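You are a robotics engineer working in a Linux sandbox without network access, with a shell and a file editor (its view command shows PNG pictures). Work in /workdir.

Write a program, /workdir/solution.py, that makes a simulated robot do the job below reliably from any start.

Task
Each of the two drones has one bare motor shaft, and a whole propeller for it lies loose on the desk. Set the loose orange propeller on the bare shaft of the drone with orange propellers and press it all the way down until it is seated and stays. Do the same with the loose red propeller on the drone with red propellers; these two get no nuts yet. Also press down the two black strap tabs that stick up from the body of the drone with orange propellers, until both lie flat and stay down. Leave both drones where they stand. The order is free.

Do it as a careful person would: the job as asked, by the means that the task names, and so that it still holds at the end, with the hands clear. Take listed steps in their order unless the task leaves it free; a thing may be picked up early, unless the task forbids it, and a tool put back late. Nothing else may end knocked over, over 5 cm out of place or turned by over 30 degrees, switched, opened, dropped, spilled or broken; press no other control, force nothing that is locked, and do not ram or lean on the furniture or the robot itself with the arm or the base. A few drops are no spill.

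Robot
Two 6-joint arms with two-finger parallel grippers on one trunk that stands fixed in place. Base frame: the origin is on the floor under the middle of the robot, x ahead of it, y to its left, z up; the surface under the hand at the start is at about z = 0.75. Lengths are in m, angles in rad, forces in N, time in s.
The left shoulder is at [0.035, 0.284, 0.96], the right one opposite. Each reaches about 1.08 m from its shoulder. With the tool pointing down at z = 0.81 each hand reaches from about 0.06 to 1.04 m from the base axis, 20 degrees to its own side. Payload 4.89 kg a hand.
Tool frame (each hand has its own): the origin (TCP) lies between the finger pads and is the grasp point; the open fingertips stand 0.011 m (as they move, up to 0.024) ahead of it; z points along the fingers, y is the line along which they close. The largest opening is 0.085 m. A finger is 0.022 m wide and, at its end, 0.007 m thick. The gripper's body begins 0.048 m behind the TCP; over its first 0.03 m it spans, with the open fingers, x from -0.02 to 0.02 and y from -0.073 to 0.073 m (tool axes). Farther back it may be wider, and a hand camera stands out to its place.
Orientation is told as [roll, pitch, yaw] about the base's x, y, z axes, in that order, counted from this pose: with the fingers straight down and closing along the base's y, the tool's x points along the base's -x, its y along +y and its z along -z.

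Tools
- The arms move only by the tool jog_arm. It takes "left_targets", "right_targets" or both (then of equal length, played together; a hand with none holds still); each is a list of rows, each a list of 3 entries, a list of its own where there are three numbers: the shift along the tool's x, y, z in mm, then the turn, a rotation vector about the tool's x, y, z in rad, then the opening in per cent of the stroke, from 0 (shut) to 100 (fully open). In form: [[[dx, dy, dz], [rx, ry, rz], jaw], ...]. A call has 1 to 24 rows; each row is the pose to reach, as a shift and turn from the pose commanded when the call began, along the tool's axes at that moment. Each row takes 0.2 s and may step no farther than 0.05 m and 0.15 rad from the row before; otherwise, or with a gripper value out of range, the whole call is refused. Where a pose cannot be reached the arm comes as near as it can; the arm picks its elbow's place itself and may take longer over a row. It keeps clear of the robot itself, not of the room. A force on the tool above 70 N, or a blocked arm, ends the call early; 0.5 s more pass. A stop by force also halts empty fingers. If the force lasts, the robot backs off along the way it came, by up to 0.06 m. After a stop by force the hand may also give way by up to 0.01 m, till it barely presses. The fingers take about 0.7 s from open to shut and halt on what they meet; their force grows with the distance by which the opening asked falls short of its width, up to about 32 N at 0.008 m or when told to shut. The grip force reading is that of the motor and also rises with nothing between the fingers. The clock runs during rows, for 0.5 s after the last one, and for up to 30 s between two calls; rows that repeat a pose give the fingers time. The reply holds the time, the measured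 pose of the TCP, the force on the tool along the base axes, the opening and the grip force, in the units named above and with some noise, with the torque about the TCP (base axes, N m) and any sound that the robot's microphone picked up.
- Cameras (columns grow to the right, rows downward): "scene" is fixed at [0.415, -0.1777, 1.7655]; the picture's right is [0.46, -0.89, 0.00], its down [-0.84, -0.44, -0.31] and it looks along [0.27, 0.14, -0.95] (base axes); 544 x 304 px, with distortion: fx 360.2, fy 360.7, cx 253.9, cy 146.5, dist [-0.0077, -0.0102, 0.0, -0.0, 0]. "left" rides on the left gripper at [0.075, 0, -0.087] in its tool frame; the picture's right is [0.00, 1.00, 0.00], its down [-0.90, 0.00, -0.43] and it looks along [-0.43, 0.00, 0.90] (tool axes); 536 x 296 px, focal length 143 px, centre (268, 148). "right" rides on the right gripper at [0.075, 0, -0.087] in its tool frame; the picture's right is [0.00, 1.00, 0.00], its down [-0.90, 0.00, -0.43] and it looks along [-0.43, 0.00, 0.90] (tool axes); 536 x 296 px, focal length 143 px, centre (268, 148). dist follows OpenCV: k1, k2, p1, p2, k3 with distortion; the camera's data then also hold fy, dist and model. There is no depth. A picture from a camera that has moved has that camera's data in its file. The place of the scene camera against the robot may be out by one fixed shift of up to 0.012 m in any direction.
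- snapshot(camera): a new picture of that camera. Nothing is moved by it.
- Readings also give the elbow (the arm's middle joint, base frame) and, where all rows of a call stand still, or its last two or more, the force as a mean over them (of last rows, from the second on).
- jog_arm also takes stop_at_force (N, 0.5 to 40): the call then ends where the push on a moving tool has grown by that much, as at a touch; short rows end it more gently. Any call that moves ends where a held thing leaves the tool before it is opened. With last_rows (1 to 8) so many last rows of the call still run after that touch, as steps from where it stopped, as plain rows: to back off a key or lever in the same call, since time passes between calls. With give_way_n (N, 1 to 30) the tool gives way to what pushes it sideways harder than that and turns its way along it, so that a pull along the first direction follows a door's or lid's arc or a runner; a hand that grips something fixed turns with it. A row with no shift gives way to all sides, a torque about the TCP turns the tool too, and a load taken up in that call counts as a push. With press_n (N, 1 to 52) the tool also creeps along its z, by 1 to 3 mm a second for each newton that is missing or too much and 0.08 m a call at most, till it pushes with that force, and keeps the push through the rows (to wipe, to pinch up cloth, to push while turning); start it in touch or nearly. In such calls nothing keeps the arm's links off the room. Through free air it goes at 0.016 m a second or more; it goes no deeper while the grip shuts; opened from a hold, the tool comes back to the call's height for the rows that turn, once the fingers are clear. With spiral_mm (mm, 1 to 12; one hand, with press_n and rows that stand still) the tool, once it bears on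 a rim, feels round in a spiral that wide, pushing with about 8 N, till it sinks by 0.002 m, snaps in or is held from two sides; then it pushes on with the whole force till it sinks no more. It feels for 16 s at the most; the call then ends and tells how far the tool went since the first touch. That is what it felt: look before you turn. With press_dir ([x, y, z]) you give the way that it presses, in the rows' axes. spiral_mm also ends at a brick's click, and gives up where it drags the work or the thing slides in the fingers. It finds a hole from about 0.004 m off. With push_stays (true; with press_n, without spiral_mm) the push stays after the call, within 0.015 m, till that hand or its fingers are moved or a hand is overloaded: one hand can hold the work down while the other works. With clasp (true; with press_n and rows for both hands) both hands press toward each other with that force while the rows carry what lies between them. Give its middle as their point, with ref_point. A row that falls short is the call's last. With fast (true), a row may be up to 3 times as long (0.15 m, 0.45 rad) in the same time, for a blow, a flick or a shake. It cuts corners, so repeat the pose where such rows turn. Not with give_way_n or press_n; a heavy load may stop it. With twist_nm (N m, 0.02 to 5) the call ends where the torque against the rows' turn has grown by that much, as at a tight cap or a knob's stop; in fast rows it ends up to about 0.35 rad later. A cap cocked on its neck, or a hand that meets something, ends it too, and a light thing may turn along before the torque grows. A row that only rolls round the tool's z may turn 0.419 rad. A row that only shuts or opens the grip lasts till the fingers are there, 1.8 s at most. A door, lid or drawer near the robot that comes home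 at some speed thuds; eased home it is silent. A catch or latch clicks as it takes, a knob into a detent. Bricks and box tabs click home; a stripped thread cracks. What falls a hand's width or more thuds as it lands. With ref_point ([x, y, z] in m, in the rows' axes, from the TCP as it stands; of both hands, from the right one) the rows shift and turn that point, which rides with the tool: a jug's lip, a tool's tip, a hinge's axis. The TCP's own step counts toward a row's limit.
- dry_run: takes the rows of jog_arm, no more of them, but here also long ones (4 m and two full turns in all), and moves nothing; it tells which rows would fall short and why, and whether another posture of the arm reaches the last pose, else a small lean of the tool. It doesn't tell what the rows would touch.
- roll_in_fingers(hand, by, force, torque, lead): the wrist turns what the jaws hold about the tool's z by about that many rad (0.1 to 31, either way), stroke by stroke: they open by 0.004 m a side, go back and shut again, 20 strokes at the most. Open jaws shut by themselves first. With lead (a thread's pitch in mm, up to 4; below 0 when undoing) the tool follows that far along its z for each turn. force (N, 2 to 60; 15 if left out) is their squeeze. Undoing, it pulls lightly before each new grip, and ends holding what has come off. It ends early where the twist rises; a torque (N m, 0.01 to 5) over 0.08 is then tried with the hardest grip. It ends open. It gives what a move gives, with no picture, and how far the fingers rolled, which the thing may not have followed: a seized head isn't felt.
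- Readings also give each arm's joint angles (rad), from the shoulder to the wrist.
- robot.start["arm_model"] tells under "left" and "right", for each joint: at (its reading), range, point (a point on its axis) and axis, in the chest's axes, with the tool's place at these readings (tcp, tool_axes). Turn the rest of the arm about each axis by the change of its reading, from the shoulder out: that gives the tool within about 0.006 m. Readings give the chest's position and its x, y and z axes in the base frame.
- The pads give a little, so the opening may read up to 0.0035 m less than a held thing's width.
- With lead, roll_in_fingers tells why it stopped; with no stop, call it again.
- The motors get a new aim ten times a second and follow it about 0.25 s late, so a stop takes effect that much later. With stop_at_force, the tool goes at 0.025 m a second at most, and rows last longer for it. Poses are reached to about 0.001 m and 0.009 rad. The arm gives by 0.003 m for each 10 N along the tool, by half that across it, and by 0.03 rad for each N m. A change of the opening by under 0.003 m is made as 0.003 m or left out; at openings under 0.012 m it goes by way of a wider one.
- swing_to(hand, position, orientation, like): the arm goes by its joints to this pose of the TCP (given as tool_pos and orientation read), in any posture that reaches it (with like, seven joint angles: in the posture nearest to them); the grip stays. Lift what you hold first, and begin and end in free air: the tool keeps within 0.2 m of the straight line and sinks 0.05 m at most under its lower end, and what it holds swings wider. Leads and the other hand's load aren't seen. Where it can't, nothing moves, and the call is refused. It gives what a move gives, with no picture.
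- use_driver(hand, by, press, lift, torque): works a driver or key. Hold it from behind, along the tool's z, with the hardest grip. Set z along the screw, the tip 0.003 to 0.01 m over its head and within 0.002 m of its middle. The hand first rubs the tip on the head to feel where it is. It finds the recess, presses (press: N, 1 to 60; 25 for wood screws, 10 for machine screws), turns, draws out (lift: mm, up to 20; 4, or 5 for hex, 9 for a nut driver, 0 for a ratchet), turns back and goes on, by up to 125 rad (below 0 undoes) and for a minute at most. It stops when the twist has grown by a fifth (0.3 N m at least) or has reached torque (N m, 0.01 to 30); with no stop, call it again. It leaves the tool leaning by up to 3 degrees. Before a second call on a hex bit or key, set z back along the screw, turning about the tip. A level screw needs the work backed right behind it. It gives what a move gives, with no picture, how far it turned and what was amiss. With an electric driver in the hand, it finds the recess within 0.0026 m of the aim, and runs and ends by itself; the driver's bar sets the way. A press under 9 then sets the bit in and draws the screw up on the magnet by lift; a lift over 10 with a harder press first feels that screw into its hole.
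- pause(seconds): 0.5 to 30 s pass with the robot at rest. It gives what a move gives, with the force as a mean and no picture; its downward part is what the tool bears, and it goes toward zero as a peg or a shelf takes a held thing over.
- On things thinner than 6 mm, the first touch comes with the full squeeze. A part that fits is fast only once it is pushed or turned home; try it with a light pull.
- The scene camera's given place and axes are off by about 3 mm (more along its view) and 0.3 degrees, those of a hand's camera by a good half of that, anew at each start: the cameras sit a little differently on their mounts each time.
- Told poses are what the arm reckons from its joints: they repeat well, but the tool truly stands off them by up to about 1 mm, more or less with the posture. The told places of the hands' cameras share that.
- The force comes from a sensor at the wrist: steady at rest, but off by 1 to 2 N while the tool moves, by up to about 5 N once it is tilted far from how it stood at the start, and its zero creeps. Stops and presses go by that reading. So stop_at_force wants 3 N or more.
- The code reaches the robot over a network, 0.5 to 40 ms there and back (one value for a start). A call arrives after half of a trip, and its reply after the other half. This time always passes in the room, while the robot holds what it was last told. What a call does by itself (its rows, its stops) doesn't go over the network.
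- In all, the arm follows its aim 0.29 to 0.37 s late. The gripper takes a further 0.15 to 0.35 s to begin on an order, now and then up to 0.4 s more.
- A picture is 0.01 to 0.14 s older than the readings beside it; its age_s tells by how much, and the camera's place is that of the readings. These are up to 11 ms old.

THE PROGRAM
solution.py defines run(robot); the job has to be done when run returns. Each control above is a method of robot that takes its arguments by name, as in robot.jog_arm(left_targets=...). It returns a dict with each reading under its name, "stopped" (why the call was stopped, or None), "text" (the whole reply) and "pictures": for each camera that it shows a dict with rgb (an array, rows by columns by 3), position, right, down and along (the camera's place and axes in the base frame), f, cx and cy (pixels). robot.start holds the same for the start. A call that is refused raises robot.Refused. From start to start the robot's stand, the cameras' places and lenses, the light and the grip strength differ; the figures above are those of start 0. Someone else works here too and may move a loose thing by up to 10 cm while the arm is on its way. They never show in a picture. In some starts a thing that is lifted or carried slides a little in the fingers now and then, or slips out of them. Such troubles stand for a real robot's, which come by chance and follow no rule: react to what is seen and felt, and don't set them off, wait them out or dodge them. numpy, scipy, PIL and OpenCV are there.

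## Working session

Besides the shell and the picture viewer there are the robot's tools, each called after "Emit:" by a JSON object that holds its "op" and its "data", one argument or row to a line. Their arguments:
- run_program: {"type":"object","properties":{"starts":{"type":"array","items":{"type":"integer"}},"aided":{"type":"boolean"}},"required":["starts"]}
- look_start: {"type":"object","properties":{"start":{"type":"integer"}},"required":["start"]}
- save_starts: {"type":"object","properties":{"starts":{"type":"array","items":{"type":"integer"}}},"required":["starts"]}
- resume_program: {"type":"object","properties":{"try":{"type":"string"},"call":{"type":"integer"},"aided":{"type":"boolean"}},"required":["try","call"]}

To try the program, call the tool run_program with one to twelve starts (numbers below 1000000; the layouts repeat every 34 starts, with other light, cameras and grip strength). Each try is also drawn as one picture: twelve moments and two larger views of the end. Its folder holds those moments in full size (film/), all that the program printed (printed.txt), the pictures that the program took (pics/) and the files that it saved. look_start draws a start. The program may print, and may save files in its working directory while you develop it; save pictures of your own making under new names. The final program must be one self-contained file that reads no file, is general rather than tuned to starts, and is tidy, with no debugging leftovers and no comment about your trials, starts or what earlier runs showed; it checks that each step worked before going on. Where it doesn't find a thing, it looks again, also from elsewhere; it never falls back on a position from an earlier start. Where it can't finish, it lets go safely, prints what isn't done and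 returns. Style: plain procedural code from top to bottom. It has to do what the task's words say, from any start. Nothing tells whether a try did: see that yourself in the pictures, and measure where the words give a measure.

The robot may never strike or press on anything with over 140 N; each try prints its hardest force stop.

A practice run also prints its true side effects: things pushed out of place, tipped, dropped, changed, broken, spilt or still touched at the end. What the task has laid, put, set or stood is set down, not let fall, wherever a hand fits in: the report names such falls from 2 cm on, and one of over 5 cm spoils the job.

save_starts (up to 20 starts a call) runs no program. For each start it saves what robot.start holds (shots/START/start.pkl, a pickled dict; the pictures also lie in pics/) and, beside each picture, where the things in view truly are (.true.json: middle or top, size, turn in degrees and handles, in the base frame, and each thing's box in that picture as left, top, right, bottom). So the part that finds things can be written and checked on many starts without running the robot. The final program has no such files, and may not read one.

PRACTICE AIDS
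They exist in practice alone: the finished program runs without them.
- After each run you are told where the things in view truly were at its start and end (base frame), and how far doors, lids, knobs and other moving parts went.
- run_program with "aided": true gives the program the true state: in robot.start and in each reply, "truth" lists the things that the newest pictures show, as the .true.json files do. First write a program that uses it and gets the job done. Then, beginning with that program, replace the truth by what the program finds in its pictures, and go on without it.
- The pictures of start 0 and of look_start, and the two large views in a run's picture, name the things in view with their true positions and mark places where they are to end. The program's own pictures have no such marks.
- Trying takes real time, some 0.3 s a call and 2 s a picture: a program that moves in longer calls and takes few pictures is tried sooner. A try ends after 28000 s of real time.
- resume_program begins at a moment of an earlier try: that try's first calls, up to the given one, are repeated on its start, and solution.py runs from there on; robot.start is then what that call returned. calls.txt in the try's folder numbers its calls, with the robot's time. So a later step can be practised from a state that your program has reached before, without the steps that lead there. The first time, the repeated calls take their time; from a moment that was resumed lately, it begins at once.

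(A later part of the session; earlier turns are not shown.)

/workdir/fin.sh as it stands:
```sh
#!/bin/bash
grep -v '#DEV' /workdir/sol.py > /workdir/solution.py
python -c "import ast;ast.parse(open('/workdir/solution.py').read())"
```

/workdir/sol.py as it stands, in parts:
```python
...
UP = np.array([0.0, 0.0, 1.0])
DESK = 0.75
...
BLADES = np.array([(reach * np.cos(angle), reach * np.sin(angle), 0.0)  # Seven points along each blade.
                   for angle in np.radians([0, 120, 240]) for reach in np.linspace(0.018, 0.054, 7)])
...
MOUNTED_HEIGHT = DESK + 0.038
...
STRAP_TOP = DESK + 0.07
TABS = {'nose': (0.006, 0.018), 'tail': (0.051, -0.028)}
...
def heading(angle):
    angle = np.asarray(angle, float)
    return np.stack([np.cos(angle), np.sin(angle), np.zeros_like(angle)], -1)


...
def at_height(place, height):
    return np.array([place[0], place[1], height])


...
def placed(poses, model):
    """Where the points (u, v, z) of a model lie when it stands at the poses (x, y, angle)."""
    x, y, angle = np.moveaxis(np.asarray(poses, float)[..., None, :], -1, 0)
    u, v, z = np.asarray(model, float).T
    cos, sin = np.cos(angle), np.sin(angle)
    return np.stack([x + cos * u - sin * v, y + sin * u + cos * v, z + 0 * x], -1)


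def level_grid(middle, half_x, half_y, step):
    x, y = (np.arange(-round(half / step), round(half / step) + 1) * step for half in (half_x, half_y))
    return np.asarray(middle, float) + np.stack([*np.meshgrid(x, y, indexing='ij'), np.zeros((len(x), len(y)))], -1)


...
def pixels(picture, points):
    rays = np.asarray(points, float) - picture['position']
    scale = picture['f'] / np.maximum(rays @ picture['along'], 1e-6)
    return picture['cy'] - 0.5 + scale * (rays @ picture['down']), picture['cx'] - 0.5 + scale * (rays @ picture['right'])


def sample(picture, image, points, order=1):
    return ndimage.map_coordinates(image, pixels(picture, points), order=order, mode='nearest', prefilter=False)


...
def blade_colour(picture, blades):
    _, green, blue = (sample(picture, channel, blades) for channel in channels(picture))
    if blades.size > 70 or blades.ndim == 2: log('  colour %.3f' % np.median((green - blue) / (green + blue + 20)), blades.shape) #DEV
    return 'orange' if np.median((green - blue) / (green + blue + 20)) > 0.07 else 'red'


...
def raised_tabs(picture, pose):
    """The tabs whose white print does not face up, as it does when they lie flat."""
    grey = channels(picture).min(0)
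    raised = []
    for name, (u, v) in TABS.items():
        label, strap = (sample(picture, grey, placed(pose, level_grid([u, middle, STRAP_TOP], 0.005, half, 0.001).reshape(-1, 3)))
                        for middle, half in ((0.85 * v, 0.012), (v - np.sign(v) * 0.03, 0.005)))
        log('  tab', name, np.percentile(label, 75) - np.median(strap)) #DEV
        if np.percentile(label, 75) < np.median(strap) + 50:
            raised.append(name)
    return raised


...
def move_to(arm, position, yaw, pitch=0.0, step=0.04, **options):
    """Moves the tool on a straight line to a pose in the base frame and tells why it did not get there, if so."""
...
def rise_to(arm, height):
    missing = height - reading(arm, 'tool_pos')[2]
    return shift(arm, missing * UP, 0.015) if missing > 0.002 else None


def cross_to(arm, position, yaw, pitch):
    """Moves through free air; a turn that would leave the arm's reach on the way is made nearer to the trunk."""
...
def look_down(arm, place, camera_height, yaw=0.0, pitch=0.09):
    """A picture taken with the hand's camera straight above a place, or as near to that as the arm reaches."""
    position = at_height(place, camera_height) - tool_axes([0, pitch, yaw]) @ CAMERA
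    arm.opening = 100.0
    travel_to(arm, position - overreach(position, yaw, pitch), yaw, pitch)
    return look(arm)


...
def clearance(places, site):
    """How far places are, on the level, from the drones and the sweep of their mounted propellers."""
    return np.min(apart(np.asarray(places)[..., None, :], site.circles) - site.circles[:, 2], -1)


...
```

```bash
cd /workdir && sed -n 330,814p solution.py
```

```text
def move_to(arm, position, yaw, pitch=0.0, step=0.04, **options):
    """Moves the tool on a straight line to a pose in the base frame and tells why it did not get there, if so."""
    for _ in range(4):
        here, axes = tool_pose(arm)
        start = np.r_[here, reading(arm, 'orientation')]
        change = np.r_[position, 0.0, pitch, yaw] - start
        count = int(np.ceil(max(np.linalg.norm(change[:3]) / step, np.linalg.norm(change[3:]) / 0.115, 1)))
        poses = [start + change * min(row / count, 1) for row in range(1, min(count + 1, 24) + 1)]
        turns = [Rotation.from_matrix(axes.T @ tool_axes(pose[3:])).as_rotvec() for pose in poses]
        if jog(arm, [axes.T @ (pose[:3] - here) for pose in poses], turns, **options):
            return arm.state['stopped']
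        if count < 24:
            break
    return 'fell short' if np.linalg.norm(reading(arm, 'tool_pos') - position) > 0.006 else None


def shift(arm, change, step=0.02, **options):
    """Shifts the tool by a vector of the base frame, in rows no longer than step."""
    count = max(1, int(np.ceil(np.linalg.norm(change) / step)))
    rows = np.minimum(np.arange(1, count + 2) / count, 1)[:, None] * change
    return jog(arm, rows @ tool_pose(arm)[1], **options)


def set_fingers(arm, opening):
    arm.opening = float(opening)
    jog(arm, np.zeros((5, 3)))


def rise_to(arm, height):
    missing = height - reading(arm, 'tool_pos')[2]
    return shift(arm, missing * UP, 0.015) if missing > 0.002 else None


def cross_to(arm, position, yaw, pitch):
    """Moves through free air; a turn that would leave the arm's reach on the way is made nearer to the trunk."""
    stopped = move_to(arm, position, yaw, pitch)
    if stopped == 'fell short' and np.linalg.norm(reading(arm, 'orientation') - [0.0, pitch, yaw]) > 0.1:
        nearer = reading(arm, 'tool_pos') - [0.1, 0.0, 0.0]
        stopped = move_to(arm, nearer, yaw, pitch) or move_to(arm, position, yaw, pitch)
    return stopped


def travel_to(arm, position, yaw, pitch=0.0, **options):
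    """Goes to a pose by a way that stays high until the tool is over it; the options hold for the way down."""
    rise_to(arm, TRAVEL_HEIGHT)
    stopped = cross_to(arm, at_height(position, max(position[2], TRAVEL_HEIGHT)), yaw, pitch)
    return move_to(arm, position, yaw, pitch, **options) if position[2] < TRAVEL_HEIGHT else stopped


def overreach(position, yaw, pitch):
    """The level vector by which a pose of the tool lies beyond the reach of the arm on its side."""
    foot = ARM_FOOT * [1, np.copysign(1, position[1]), 1]
    wrist = at_height(position + tool_axes([0, pitch, yaw]) @ WRIST - foot, 0.0)
    return wrist * max(0.0, 1 - WRIST_REACH / np.linalg.norm(wrist))


def strain(place, yaw):
    """How awkward it is for the leaning hand to work at a place: its turn, and far more any lack of reach."""
    return abs(yaw) + 300 * np.linalg.norm(overreach(*leaning_at(at_height(place, DESK), yaw)))


def corner_of(arm):
    position, axes = tool_pose(arm)
    return position + axes @ CORNER


def leaning_at(corner, yaw):
    """The tool's position, yaw and pitch that put the leaning fingers' corner at a place."""
    return corner - tool_axes([0, LEAN, yaw]) @ CORNER, yaw, LEAN


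def park(arm):
    if not arm.parked:
        rise_to(arm, TRAVEL_HEIGHT)
        arm.opening = 100.0
        move_to(arm, [0.58, 0.45 if arm.side == 'left' else -0.45, DESK + 0.28], 0.0)
        arm.parked = True


def arm_for(arms, place):
    """The arm on this place's side, with the other one out of its way."""
    side, other = ('left', 'right') if place[1] > 0 else ('right', 'left')
    park(arms[other])
    return arms[side]


def look(arm):
    return arm.robot.snapshot(camera=arm.side)['pictures'][arm.side]


def look_down(arm, place, camera_height, yaw=0.0, pitch=0.09):
    """A picture taken with the hand's camera straight above a place, or as near to that as the arm reaches."""
    position = at_height(place, camera_height) - tool_axes([0, pitch, yaw]) @ CAMERA
    arm.opening = 100.0
    travel_to(arm, position - overreach(position, yaw, pitch), yaw, pitch)
    return look(arm)


# ---------------------------------------------------------------- finding

def examine_drone(arm, pose):
    """What a view from above tells about the drone near this pose, or None if there is none."""
    for _ in range(3):
        picture = look_down(arm, pose, DESK + 0.30, wrapped(pose[2], np.pi))
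        near = [found for found, score in drones_in(picture) if score > 0.4 and apart(found, pose) < 0.13]
        if not near:
            return None
        aim, pose = pose, near[0]
        if apart(pose, aim) < 0.015:
            break
    seen = [propellers_at(picture, motor[None], MOUNTED_HEIGHT, 1)[0] for motor in motor_places(pose, MOUNTED_HEIGHT)]
    scores = np.array([score for _, score in seen])
    if np.sum(scores > 0.45) < 2:
        return None
    colour = blade_colour(picture, placed([blades for blades, score in seen if score > 0.45], BLADES + MOUNTED_HEIGHT * UP))
    return SimpleNamespace(pose=pose, colour=colour, mounted=scores, raised=raised_tabs(picture, pose))


def find_drone(arms, colour, drones):
    """Looks for the drone with propellers of this colour, first where it was last seen, and notes it in drones."""
    if colour in drones:
        last = drones.pop(colour)
        drone = examine_drone(arm_for(arms, last.pose), last.pose)
        if drone:
            drones[drone.colour] = drone
    for place in LOOKOUTS:
        if colour in drones:
            break
        for pose, score in drones_in(look_down(arm_for(arms, place), place, DESK + 0.35)):
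            if score > 0.3 and colour not in drones and all(apart(pose, known.pose) > 0.1 for known in drones.values()):
                drone = examine_drone(arm_for(arms, pose), pose)
                if drone:
                    drones[drone.colour] = drone
    return drones.get(colour)


def site_of(drones, colour, bare):
    """A drone's bare motor and what stands round it."""
    pose = drones[colour].pose
    motor = motor_places(pose, SHAFT_TIP)[bare]
    motors = np.concatenate([motor_places(drone.pose, MOUNTED_HEIGHT) for drone in drones.values()])
    other_motors = motors[apart(motors, motor) > 0.01]
    circles = np.concatenate([*(placed(drone.pose, FRAME) for drone in drones.values()),
                              other_motors * [1, 1, 0] + BLADE_LENGTH * UP])
    outward = pose[2] + np.sign(MOTORS[bare, 1]) * np.pi / 2
    yaw = min(wrapped(outward + np.radians([-45, 0, 45])), key=lambda angle: strain(motor, angle))
    return SimpleNamespace(colour=colour, motor=motor, other_motors=other_motors, circles=circles, outward=outward, yaw=yaw)


def clearance(places, site):
    """How far places are, on the level, from the drones and the sweep of their mounted propellers."""
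    return np.min(apart(np.asarray(places)[..., None, :], site.circles) - site.circles[:, 2], -1)


def lies_free(pose, site):
    return clearance(pose, site) > BLADE_LENGTH + 0.005


def examine_propeller(arm, place, site):
    """The pose in space of the loose propeller if it is near this place, however it lies, or None."""
    pictures = [look_down(arm, place[:2] + np.array(aside), DESK + 0.26) for aside in ([0.02, 0], [-0.06, -0.07], [-0.06, 0.07])]
    pose, score = tilted_propeller_in(pictures, place, site.other_motors)
    colours = [blade_colour(picture, tilted(pose[None], BLADES)) for picture in pictures]
    return pose if score > 0.53 and colours.count(site.colour) >= 2 else None


def find_propeller(arms, site, near):
    """The pose in space of the loose propeller, or None."""
    suspects = [site.motor + 0.02 * heading(site.outward)]
    for place in [near, *sorted(LOOKOUTS, key=lambda lookout: apart(lookout, near))]:
        poses = loose_propellers_in(look_down(arm_for(arms, place), place, DESK + 0.33), site.colour, site.other_motors)
        for x, y, angle in poses:
            if lies_free((x, y), site):
                return np.array([x, y, LOOSE_HEIGHT, 0.0, 0.0, angle])
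        for suspect in poses[:1] + suspects:
            pose = examine_propeller(arm_for(arms, suspect), suspect, site)
            if pose is not None:
                return pose
        suspects = []
    return None


# ---------------------------------------------------------------- the strap tabs

def press_tab(arm, pose, name):
    """Folds a tab over with the shut fingers, coming from outside, and presses it onto its strap."""
    u, v = TABS[name]
    yaw = wrapped(pose[2], np.pi)
    outside, over, onto = placed(pose, [(u, np.sign(v) * 0.095, STRAP_TOP + 0.008), (u, v, STRAP_TOP + 0.008),
                                        (u, v, STRAP_TOP - 0.015)]) + FINGERTIP * UP
    arm.opening = 0.0
    if not travel_to(arm, outside, yaw, stop_at_force=5):
        move_to(arm, over, yaw, step=0.008, stop_at_force=12)
        move_to(arm, onto, yaw, step=0.003, stop_at_force=6)
    rise_to(arm, TRAVEL_HEIGHT)


def press_tabs(arms, drones):
    """Presses the orange drone's tabs until a fresh look shows none of them raised."""
    for presses_left in (3, 2, 1, 0):
        drone = find_drone(arms, 'orange', drones)
        if not (drone and drone.raised and presses_left):
            return
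        for name in drone.raised:
            press_tab(arm_for(arms, drone.pose), drone.pose, name)


# ---------------------------------------------------------------- the propellers

def holds_hub(arm):
    return HELD_WIDTH[0] < reading(arm, 'grip_width') < HELD_WIDTH[1]


def grasps(pose, site):
    """The ways to take a propeller's hub with one blade between the fingers: first those with room, then the nearest.

    The hand leans over the gap across from that blade (blade = -1), which holds best, or over the blade itself (1).
    """
    ways = []
    for sixth in range(6):
        yaw, blade = wrapped(pose[5] + sixth * np.pi / 3 + TWIST[site.colour]), (-1) ** sixth
        outline = [(ahead, side * half_width, 0.0) for side in (-1, 1)
                   for ahead, half_width in ((-0.017 + 0.006 * blade, 0.015), (0.005, 0.024), (0.03, 0.03), (0.06, 0.0))]
        room = clearance(placed([pose[0], pose[1], yaw], outline), site).min()
        if abs(yaw) < 2.7:
            ways.append(SimpleNamespace(yaw=yaw, blade=blade, room=room))
    return sorted(ways, key=lambda way: strain(pose, way.yaw) + 300 * max(0.0, 0.02 - way.room))


def hub_of(arm, grip):
    position, axes = tool_pose(arm)
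    return position + axes @ grip


def held_hole(arm, picture, grip):
    """Where the hole of the held hub is now, or None if the hub has left its place in the fingers."""
    return hole_in(picture, hub_of(arm, grip), 0.003) if holds_hub(arm) else None


def let_go(arm):
    set_fingers(arm, max(arm.opening, 24))
    rise_to(arm, TRAVEL_HEIGHT)


def pinch_hub(arm, pose, grasp, needs_hole):
    """Shuts the leaning fingers' corner on a loose propeller's hub; gives the height of what it lies on, or None.

    The hand steers by the hub's hole. Unless it needs that, it keeps to the pose where the hole does not show.
    """
    yaw, ahead = grasp.yaw, heading(grasp.yaw)
    beside_blade = 0.013 * grasp.blade * ahead
    arm.opening = 28.0
    if travel_to(arm, *leaning_at(pose[:3] + beside_blade + 0.024 * UP, yaw), stop_at_force=5):
        return None
    hole = hole_in(look(arm), pose[:3], 0.008)
    if hole is None and needs_hole:
        return None
    hub = pose[:3] if hole is None else hole
    touched = move_to(arm, *leaning_at(at_height(hub + beside_blade, DESK - 0.008), yaw), step=0.003, stop_at_force=4)
    floor = corner_of(arm)[2]
    hole = hole_in(look(arm), at_height(hub, floor + HUB_HALF_HEIGHT), 0.004)
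    if not touched or floor > DESK + 0.009 or hole is None and needs_hole:
        return None
    hub = hub if hole is None else hole
    arm.opening = 20.0
    move_to(arm, *leaning_at(at_height(hub + 0.001 * ahead, floor + 0.002), yaw), step=0.002)
    set_fingers(arm, 13)
    if reading(arm, 'grip_force') < 10:
        set_fingers(arm, 9)
    return floor


def pick_up(arm, pose, grasp):
    """Lifts a propeller that lies flat by its hub; gives where its hole is in the tool's frame, or None."""
    floor = pinch_hub(arm, pose, grasp, needs_hole=True)
    if floor is not None and holds_hub(arm):
        position, axes = tool_pose(arm)
        expected = at_height(corner_of(arm) + 0.003 * heading(grasp.yaw), floor + HUB_HALF_HEIGHT)
        shift(arm, 0.012 * UP, 0.006)
        hole = held_hole(arm, look(arm), axes.T @ (expected - position))
        if hole is not None:
            lifted, axes = tool_pose(arm)
            return axes.T @ (hole - lifted)
        move_to(arm, position, grasp.yaw, LEAN, step=0.005, stop_at_force=4)
    let_go(arm)
    return None


def carry(arm, position, yaw, pitch, drones):
    """Takes the held propeller to a pose, only as high up as the drones on the way ask for."""
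    way = np.linspace(reading(arm, 'tool_pos'), position, 20)
    crosses = any(apart(way, drone.pose).min() < 0.095 for drone in drones.values())
    height = leaning_at((STRAP_TOP + 0.03 if crosses else SHAFT_TIP + 0.013) * UP, yaw)[0][2]
    return rise_to(arm, height) or cross_to(arm, at_height(position, height), yaw, pitch) or move_to(arm, position, yaw, pitch)


def put_down(arm, place, yaw, drones):
    """Sets the propeller down with its hub at a place, if the fingers still hold it."""
    if reading(arm, 'grip_force') > 5:
        position = leaning_at(at_height(place, DESK - 0.002), yaw)[0]
        if not carry(arm, position + 0.025 * UP, yaw, LEAN, drones):
            move_to(arm, position, yaw, LEAN, step=0.005, stop_at_force=3)
    let_go(arm)


def hub_depth(arm, grip):
    """How far the held hub's underside is below the tip of a shaft."""
    return SHAFT_TIP + HUB_HALF_HEIGHT - hub_of(arm, grip)[2]


def peering_at(shaft, yaw):
    """The tool's position, yaw and pitch from which the camera sees a shaft past the held hub."""
    return shaft + 0.15 * UP - tool_axes([0, PEER, yaw]) @ CAMERA, yaw, PEER


def hover_over(arm, tip, grip, yaw):
    """Brings the held hub just above a shaft's tip and tells why it did not get there, if so."""
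    aim = tip + (0.002 + HUB_HALF_HEIGHT) * UP
    stopped = move_to(arm, aim + 0.001 * UP - tool_axes([0, LEAN, yaw]) @ grip, yaw, LEAN)
    for _ in range(LANDINGS):
        if stopped or apart(aim, hub_of(arm, grip)) < 0.0003:
            break
        # The arm ignores very small steps, so the correction rides on a hop.
        step = 0.6 * (aim - hub_of(arm, grip))
        stopped = jog(arm, np.array([step + 0.003 * UP, step]) @ tool_pose(arm)[1])
    return stopped


def thread_onto(arm, shaft, grip, yaw):
    """Lowers the held hub over the shaft that the hand peers at, and tells whether it went on."""
    for misses in range(PROBES):
        picture = look(arm)
        hole, tip = held_hole(arm, picture, grip), tip_in(picture, shaft)
        if hole is None or tip is None:
            return False
        position, axes = tool_pose(arm)
        grip = axes.T @ (hole - position)
        # Each miss moves the aim farther along a spiral round the tip, in case the camera sits a little off.
        if hover_over(arm, tip + 0.00015 * (np.sqrt(misses) * heading(2.4 * misses) - heading(yaw)), grip, yaw):
            return False
        shift(arm, (hub_depth(arm, grip) - 0.011) * UP, 0.0012, stop_at_force=3)
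        # A hub that misses rocks the drone, so it has to go deeper than that.
        if hub_depth(arm, grip) > 0.008:
            return held_hole(arm, look(arm), grip) is not None
        if shift(arm, (hub_depth(arm, grip) + 0.007) * UP, 0.004) or move_to(arm, *peering_at(shaft, yaw)):
            return False
    return False


def press_home(arm):
    """Presses straight down, harder if need be, and tells whether something was heard to snap home."""
    for force in (20, 30):
        if 'snap' not in arm.state['text']:
            jog(arm, np.zeros((4, 3)), press_n=force, press_dir=(-UP @ tool_pose(arm)[1]).tolist())
    return 'snap' in arm.state['text']


def press_with_fingertips(arm, hub, yaw):
    """Presses on a hub above a motor with a fingertip on either side; gives 'seated', 'threaded' or 'loose'."""
    hole = hole_in(look_down(arm, hub, SHAFT_TIP + 0.15, yaw, LEAN), hub, 0.005)
    arm.opening = 10.0
    found = 'loose'
    if hole is not None and not travel_to(arm, at_height(hole, SHAFT_TIP + 0.015 + FINGERTIP), yaw):
        touched = move_to(arm, at_height(hole, MOUNTED_HEIGHT - 0.01 + FINGERTIP), yaw, step=0.003, stop_at_force=4)
        if touched and reading(arm, 'tool_pos')[2] - FINGERTIP < SHAFT_TIP:
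            found = 'seated' if press_home(arm) else 'threaded'
    rise_to(arm, TRAVEL_HEIGHT)
    return found


def move_by_hub(arm, pose, grasp, place, site, drones):
    """Draws a propeller that lies against a drone away from it and sets it down at a place."""
    if pinch_hub(arm, pose, grasp, needs_hole=False) is not None:
        ways = 0.04 * heading(np.arange(16) * np.pi / 8)
        away = ways[np.argmax(clearance(pose[:3] + ways, site))]
        if reading(arm, 'grip_width') > 0.01 and not shift(arm, away + 0.012 * UP, 0.005, stop_at_force=3):
            put_down(arm, place, grasp.yaw, drones)
            return
    let_go(arm)


def move_by_blade(arm, pose, place, site):
    """Pinches the freest blade of a propeller that is caught on a drone and sets the propeller down at a place."""
    blades = tilted(pose[None], BLADES).reshape(3, -1, 3)[:, -2]
    ways = (blades - pose[:3]) * [1, 1, 0]
    ways /= np.linalg.norm(ways, axis=1, keepdims=True)
    best = np.argmax(np.minimum(clearance(blades, site), 0.03) + 0.012 * ways @ heading(site.outward) - 0.3 * blades[:, 2])
    blade, yaw = blades[best], wrapped(np.arctan2(ways[best, 1], ways[best, 0]), np.pi)
    arm.opening = 32.0
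    if not travel_to(arm, blade + (0.025 + FINGERTIP) * UP, yaw, stop_at_force=4):
        move_to(arm, blade + (FINGERTIP - 0.016) * UP, yaw, step=0.003, stop_at_force=3)
        set_fingers(arm, 8)
        if reading(arm, 'grip_force') < 10:
            set_fingers(arm, 0)
        lifted = reading(arm, 'tool_pos') + 0.03 * UP
        above = at_height(place[:2] + (blade - pose[:3])[:2], lifted[2] + 0.02)
        if not (move_to(arm, lifted, yaw, step=0.005, stop_at_force=3) or move_to(arm, above, yaw, step=0.01, stop_at_force=3)):
            move_to(arm, at_height(above, DESK + FINGERTIP), yaw, step=0.005, stop_at_force=3)
        set_fingers(arm, 32)
    rise_to(arm, TRAVEL_HEIGHT)


def move_clear(arm, pose, place, site, drones, failures):
    """Moves a propeller from beside or on top of a drone to a free place, by its hub if the hand can get at that."""
    roomy = [grasp for grasp in grasps(pose, site) if grasp.room > 0.002]
    if roomy and pose[2] < DESK + 0.025 and failures % 4 < 3:
        move_by_hub(arm, pose, roomy[failures % len(roomy)], place, site, drones)
    else:
        move_by_blade(arm, pose, place, site)


def fit_propeller(arms, colour, drones):
    """Tells whether the loose propeller of this colour was heard to snap home and is then seen on its motor."""
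    bare = pose = free_place = None
    failures, snapped = 0, False
    for _ in range(ATTEMPTS):
        drone = find_drone(arms, colour, drones)
        if not drone:
            return False
        if snapped and drone.mounted[bare] > 0.35:
            return True
        if free_place is None:
            bare = np.argmin(drone.mounted)
        site = site_of(drones, colour, bare)
        last_seen, pose = pose, find_propeller(arms, site, site.motor if free_place is None else free_place)
        if pose is None:
            continue
        failures = failures + 1 if last_seen is not None and apart(pose, last_seen) < 0.015 else 0
        arm = arm_for(arms, (pose[:3] + site.motor) / 2)

        # A propeller that was left on its shaft only needs the press, and is never pulled at.
        if apart(pose, site.motor) < 0.005 and tilt_of(pose) < 0.4:
            found = press_with_fingertips(arm, at_height(site.motor, pose[2]), site.yaw)
            if found == 'threaded' and (snapped or failures >= 2):
                return snapped
            snapped = snapped or found == 'seated'
            if found != 'loose' or snapped or failures < 2:
                continue
        snapped = False
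        if not lies_free(pose, site):
            place = site.motor + 0.16 * heading(site.outward) if free_place is None else free_place
            move_clear(arm, pose, place, site, drones, failures)
            continue

        shaft = motor_in(look_down(arm, site.motor, SHAFT_TIP + 0.15, site.yaw, LEAN), site.motor)
        if shaft is None:
            continue
        choices = [grasp for grasp in grasps(pose, site) if grasp.blade < 0]
        grasp = choices[failures // 2 % len(choices)]
        grip = pick_up(arm, pose, grasp)
        if grip is None:
            continue
        free_place = pose if free_place is None else free_place
        if carry(arm, *peering_at(shaft, site.yaw), drones) or not thread_onto(arm, shaft, grip, site.yaw):
            put_down(arm, free_place, grasp.yaw, drones)
            continue
        snapped = press_home(arm)
        let_go(arm)
    return False


# ---------------------------------------------------------------- the job

def run(robot):
    arms = {side: SimpleNamespace(robot=robot, side=side, state=robot.start, opening=100.0, parked=False)
            for side in ('left', 'right')}
    drones, seated = {}, {'orange': False, 'red': False}
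    try:
        find_drone(arms, 'red', drones)
        press_tabs(arms, drones)
        for colour in seated:
            seated[colour] = fit_propeller(arms, colour, drones)
        press_tabs(arms, drones)
    except robot.Refused as refusal:
        print('A move was refused:', refusal)
        for arm in arms.values():
            if arm.opening < 20:
                shift(arm, (DESK - corner_of(arm)[2]) * UP, 0.015, stop_at_force=3)
            let_go(arm)
    for arm in arms.values():
        park(arm)

    missing = [f'the {colour} propeller is not seated' for colour in seated if not seated[colour]]
    missing += [f'the {name} tab is not seen lying flat' for name in (drones['orange'].raised if 'orange' in drones else TABS)]
    print('Not done: ' + ', '.join(missing) if missing else 'Both propellers are seated and both tabs lie flat.')
```

```bash
cd /workdir && python - <<'E'
import ast,re
src=open('solution.py').read()
t=ast.parse(src)
names=[]
for n in t.body:
    if isinstance(n,ast.FunctionDef): names.append(n.name)
    elif isinstance(n,ast.Assign):
        for x in n.targets:
            for y in ast.walk(x):
                if isinstance(y,ast.Name): names.append(y.id)
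    elif isinstance(n,(ast.Import,ast.ImportFrom)):
        names+= [a.asname or a.name for a in n.names]
loads=[y.id for y in ast.walk(t) if isinstance(y,ast.Name) and isinstance(y.ctx,ast.Load)]
print('unused',[n for n in names if n not in loads])
import builtins
for f in t.body:
    if isinstance(f,ast.FunctionDef):
        st={y.id for y in ast.walk(f) if isinstance(y,ast.Name) and isinstance(y.ctx,ast.Store)}|{a.arg for y in ast.walk(f) if isinstance(y,ast.arguments) for a in y.args+y.kwonlyargs+([y.kwarg] if y.kwarg else [])}|{y.name for y in ast.walk(f) if isinstance(y,ast.FunctionDef) and y is not f}|{y.name for y in ast.walk(f) if isinstance(y,ast.ExceptHandler) and y.name}
        ld={y.id for y in ast.walk(f) if isinstance(y,ast.Name) and isinstance(y.ctx,ast.Load)}
        u=st-ld-{'_'}
        und=ld-st-set(names)-set(dir(builtins))
        if u or und: print(f.name,'unused',u,'undefined',und)
print([ (i+1,len(l)) for i,l in enumerate(src.splitlines()) if len(l)>120])
E
grep -n "log(\|DROPS\|open(\|imwrite\|truth" solution.py
```

```text
unused ['run']
[(110, 122), (303, 130), (444, 124), (476, 124), (490, 129), (552, 121), (623, 127), (716, 123), (726, 128), (813, 127)]
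104:    return 40 * np.log(channels(picture) + 15)
152:    orange, dark = np.clip(red - blue, 0, 80) / 80, -np.log(np.maximum(green, blue) + 20)
293:    spot, contrast = dark_spot(picture, np.log((red + 15) / (green + 15)), guess, reach, 0.0012, 0.0042)
```

```bash
cd /workdir && cp solution.py before_wrap.py && python - <<'E'
s=open('sol.py').read()
def sub(a,b):
    global s
    assert s.count(a)==1,(a,s.count(a))
    s=s.replace(a,b)
sub("""    return picture['cy'] - 0.5 + scale * (rays @ picture['down']), picture['cx'] - 0.5 + scale * (rays @ picture['right'])
""","""    return (picture['cy'] - 0.5 + scale * (rays @ picture['down']),
            picture['cx'] - 0.5 + scale * (rays @ picture['right']))
""")
sub("""        label, strap = (sample(picture, grey, placed(pose, level_grid([u, middle, STRAP_TOP], 0.005, half, 0.001).reshape(-1, 3)))
                        for middle, half in ((0.85 * v, 0.012), (v - np.sign(v) * 0.03, 0.005)))
""","""        patches = [level_grid([u, middle, STRAP_TOP], 0.005, half, 0.001).reshape(-1, 3)
                   for middle, half in ((0.85 * v, 0.012), (v - np.sign(v) * 0.03, 0.005))]
        label, strap = (sample(picture, grey, placed(pose, patch)) for patch in patches)
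""")
sub("""    colour = blade_colour(picture, placed([blades for blades, score in seen if score > 0.45], BLADES + MOUNTED_HEIGHT * UP))
""","""    mounted = [propeller for propeller, score in seen if score > 0.45]
    colour = blade_colour(picture, placed(mounted, BLADES + MOUNTED_HEIGHT * UP))
""")
sub("""    return SimpleNamespace(colour=colour, motor=motor, other_motors=other_motors, circles=circles, outward=outward, yaw=yaw)
""","""    return SimpleNamespace(colour=colour, motor=motor, other_motors=other_motors, circles=circles,
                           outward=outward, yaw=yaw)
""")
sub("""    pictures = [look_down(arm, place[:2] + np.array(aside), DESK + 0.26) for aside in ([0.02, 0], [-0.06, -0.07], [-0.06, 0.07])]
""","""    pictures = [look_down(arm, place[:2] + np.array(aside), DESK + 0.26)
                for aside in ([0.02, 0], [-0.06, -0.07], [-0.06, 0.07])]
""")
sub('''    """The ways to take a propeller's hub with one blade between the fingers: first those with room, then the nearest.
''','''    """The ways to take a propeller's hub with one blade between the fingers, those with room and least strain first.
''') if False else None
sub("""    return rise_to(arm, height) or cross_to(arm, at_height(position, height), yaw, pitch) or move_to(arm, position, yaw, pitch)
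""","""    return (rise_to(arm, height) or cross_to(arm, at_height(position, height), yaw, pitch)
            or move_to(arm, position, yaw, pitch))
""")
sub("""    best = np.argmax(np.minimum(clearance(blades, site), 0.03) + 0.012 * ways @ heading(site.outward) - 0.3 * blades[:, 2])
""","""    room = np.minimum(clearance(blades, site), 0.03)
    best = np.argmax(room + 0.012 * ways @ heading(site.outward) - 0.3 * blades[:, 2])
""")
sub("""        if not (move_to(arm, lifted, yaw, step=0.005, stop_at_force=3) or move_to(arm, above, yaw, step=0.01, stop_at_force=3)):
""","""        if not (move_to(arm, lifted, yaw, step=0.005, stop_at_force=3)
                or move_to(arm, above, yaw, step=0.01, stop_at_force=3)):
""")
sub("""    missing += [f'the {name} tab is not seen lying flat' for name in (drones['orange'].raised if 'orange' in drones else TABS)]
""","""    raised = drones['orange'].raised if 'orange' in drones else TABS
    missing += [f'the {name} tab is not seen lying flat' for name in raised]
""")
open('sol.py','w').write(s)
E
./fin.sh; awk 'length>120{print FILENAME":"FNR": "$0}' solution.py; diff before_wrap.py solution.py | head -80
```

```text
solution.py:557:                    for ahead, half_width in ((-0.017 + 0.006 * blade, 0.015), (0.005, 0.024), (0.03, 0.03), (0.06, 0.0))]
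110c110,111
<     return picture['cy'] - 0.5 + scale * (rays @ picture['down']), picture['cx'] - 0.5 + scale * (rays @ picture['right'])
---
>     return (picture['cy'] - 0.5 + scale * (rays @ picture['down']),
>             picture['cx'] - 0.5 + scale * (rays @ picture['right']))
303,304c304,306
<         label, strap = (sample(picture, grey, placed(pose, level_grid([u, middle, STRAP_TOP], 0.005, half, 0.001).reshape(-1, 3)))
<                         for middle, half in ((0.85 * v, 0.012), (v - np.sign(v) * 0.03, 0.005)))
---
>         patches = [level_grid([u, middle, STRAP_TOP], 0.005, half, 0.001).reshape(-1, 3)
>                    for middle, half in ((0.85 * v, 0.012), (v - np.sign(v) * 0.03, 0.005))]
>         label, strap = (sample(picture, grey, placed(pose, patch)) for patch in patches)
444c446,447
<     colour = blade_colour(picture, placed([blades for blades, score in seen if score > 0.45], BLADES + MOUNTED_HEIGHT * UP))
---
>     mounted = [propeller for propeller, score in seen if score > 0.45]
>     colour = blade_colour(picture, placed(mounted, BLADES + MOUNTED_HEIGHT * UP))
476c479,480
<     return SimpleNamespace(colour=colour, motor=motor, other_motors=other_motors, circles=circles, outward=outward, yaw=yaw)
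---
>     return SimpleNamespace(colour=colour, motor=motor, other_motors=other_motors, circles=circles,
>                            outward=outward, yaw=yaw)
490c494,495
<     pictures = [look_down(arm, place[:2] + np.array(aside), DESK + 0.26) for aside in ([0.02, 0], [-0.06, -0.07], [-0.06, 0.07])]
---
>     pictures = [look_down(arm, place[:2] + np.array(aside), DESK + 0.26)
>                 for aside in ([0.02, 0], [-0.06, -0.07], [-0.06, 0.07])]
623c628,629
<     return rise_to(arm, height) or cross_to(arm, at_height(position, height), yaw, pitch) or move_to(arm, position, yaw, pitch)
---
>     return (rise_to(arm, height) or cross_to(arm, at_height(position, height), yaw, pitch)
>             or move_to(arm, position, yaw, pitch))
716c722,723
<     best = np.argmax(np.minimum(clearance(blades, site), 0.03) + 0.012 * ways @ heading(site.outward) - 0.3 * blades[:, 2])
---
>     room = np.minimum(clearance(blades, site), 0.03)
>     best = np.argmax(room + 0.012 * ways @ heading(site.outward) - 0.3 * blades[:, 2])
726c733,734
<         if not (move_to(arm, lifted, yaw, step=0.005, stop_at_force=3) or move_to(arm, above, yaw, step=0.01, stop_at_force=3)):
---
>         if not (move_to(arm, lifted, yaw, step=0.005, stop_at_force=3)
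>                 or move_to(arm, above, yaw, step=0.01, stop_at_force=3)):
813c821,822
<     missing += [f'the {name} tab is not seen lying flat' for name in (drones['orange'].raised if 'orange' in drones else TABS)]
---
>     raised = drones['orange'].raised if 'orange' in drones else TABS
>     missing += [f'the {name} tab is not seen lying flat' for name in raised]
```

```bash
cd /workdir && python - <<'E'
s=open('sol.py').read()
a="""        outline = [(ahead, side * half_width, 0.0) for side in (-1, 1)
                   for ahead, half_width in ((-0.017 + 0.006 * blade, 0.015), (0.005, 0.024), (0.03, 0.03), (0.06, 0.0))]
"""
b="""        half_widths = [(-0.017 + 0.006 * blade, 0.015), (0.005, 0.024), (0.03, 0.03), (0.06, 0.0)]
        outline = [(ahead, side * half_width, 0.0) for side in (-1, 1) for ahead, half_width in half_widths]
"""
assert s.count(a)==1
open('sol.py','w').write(s.replace(a,b))
E
./fin.sh; awk 'length>120' solution.py; python -c "import solution; print(solution.run)"; md5sum solution.py; cp solution.py final_v6.py
```

```text
<function run at 0x7f08949edda0>
f033ae71751787b9e5f6894206327142  solution.py
```

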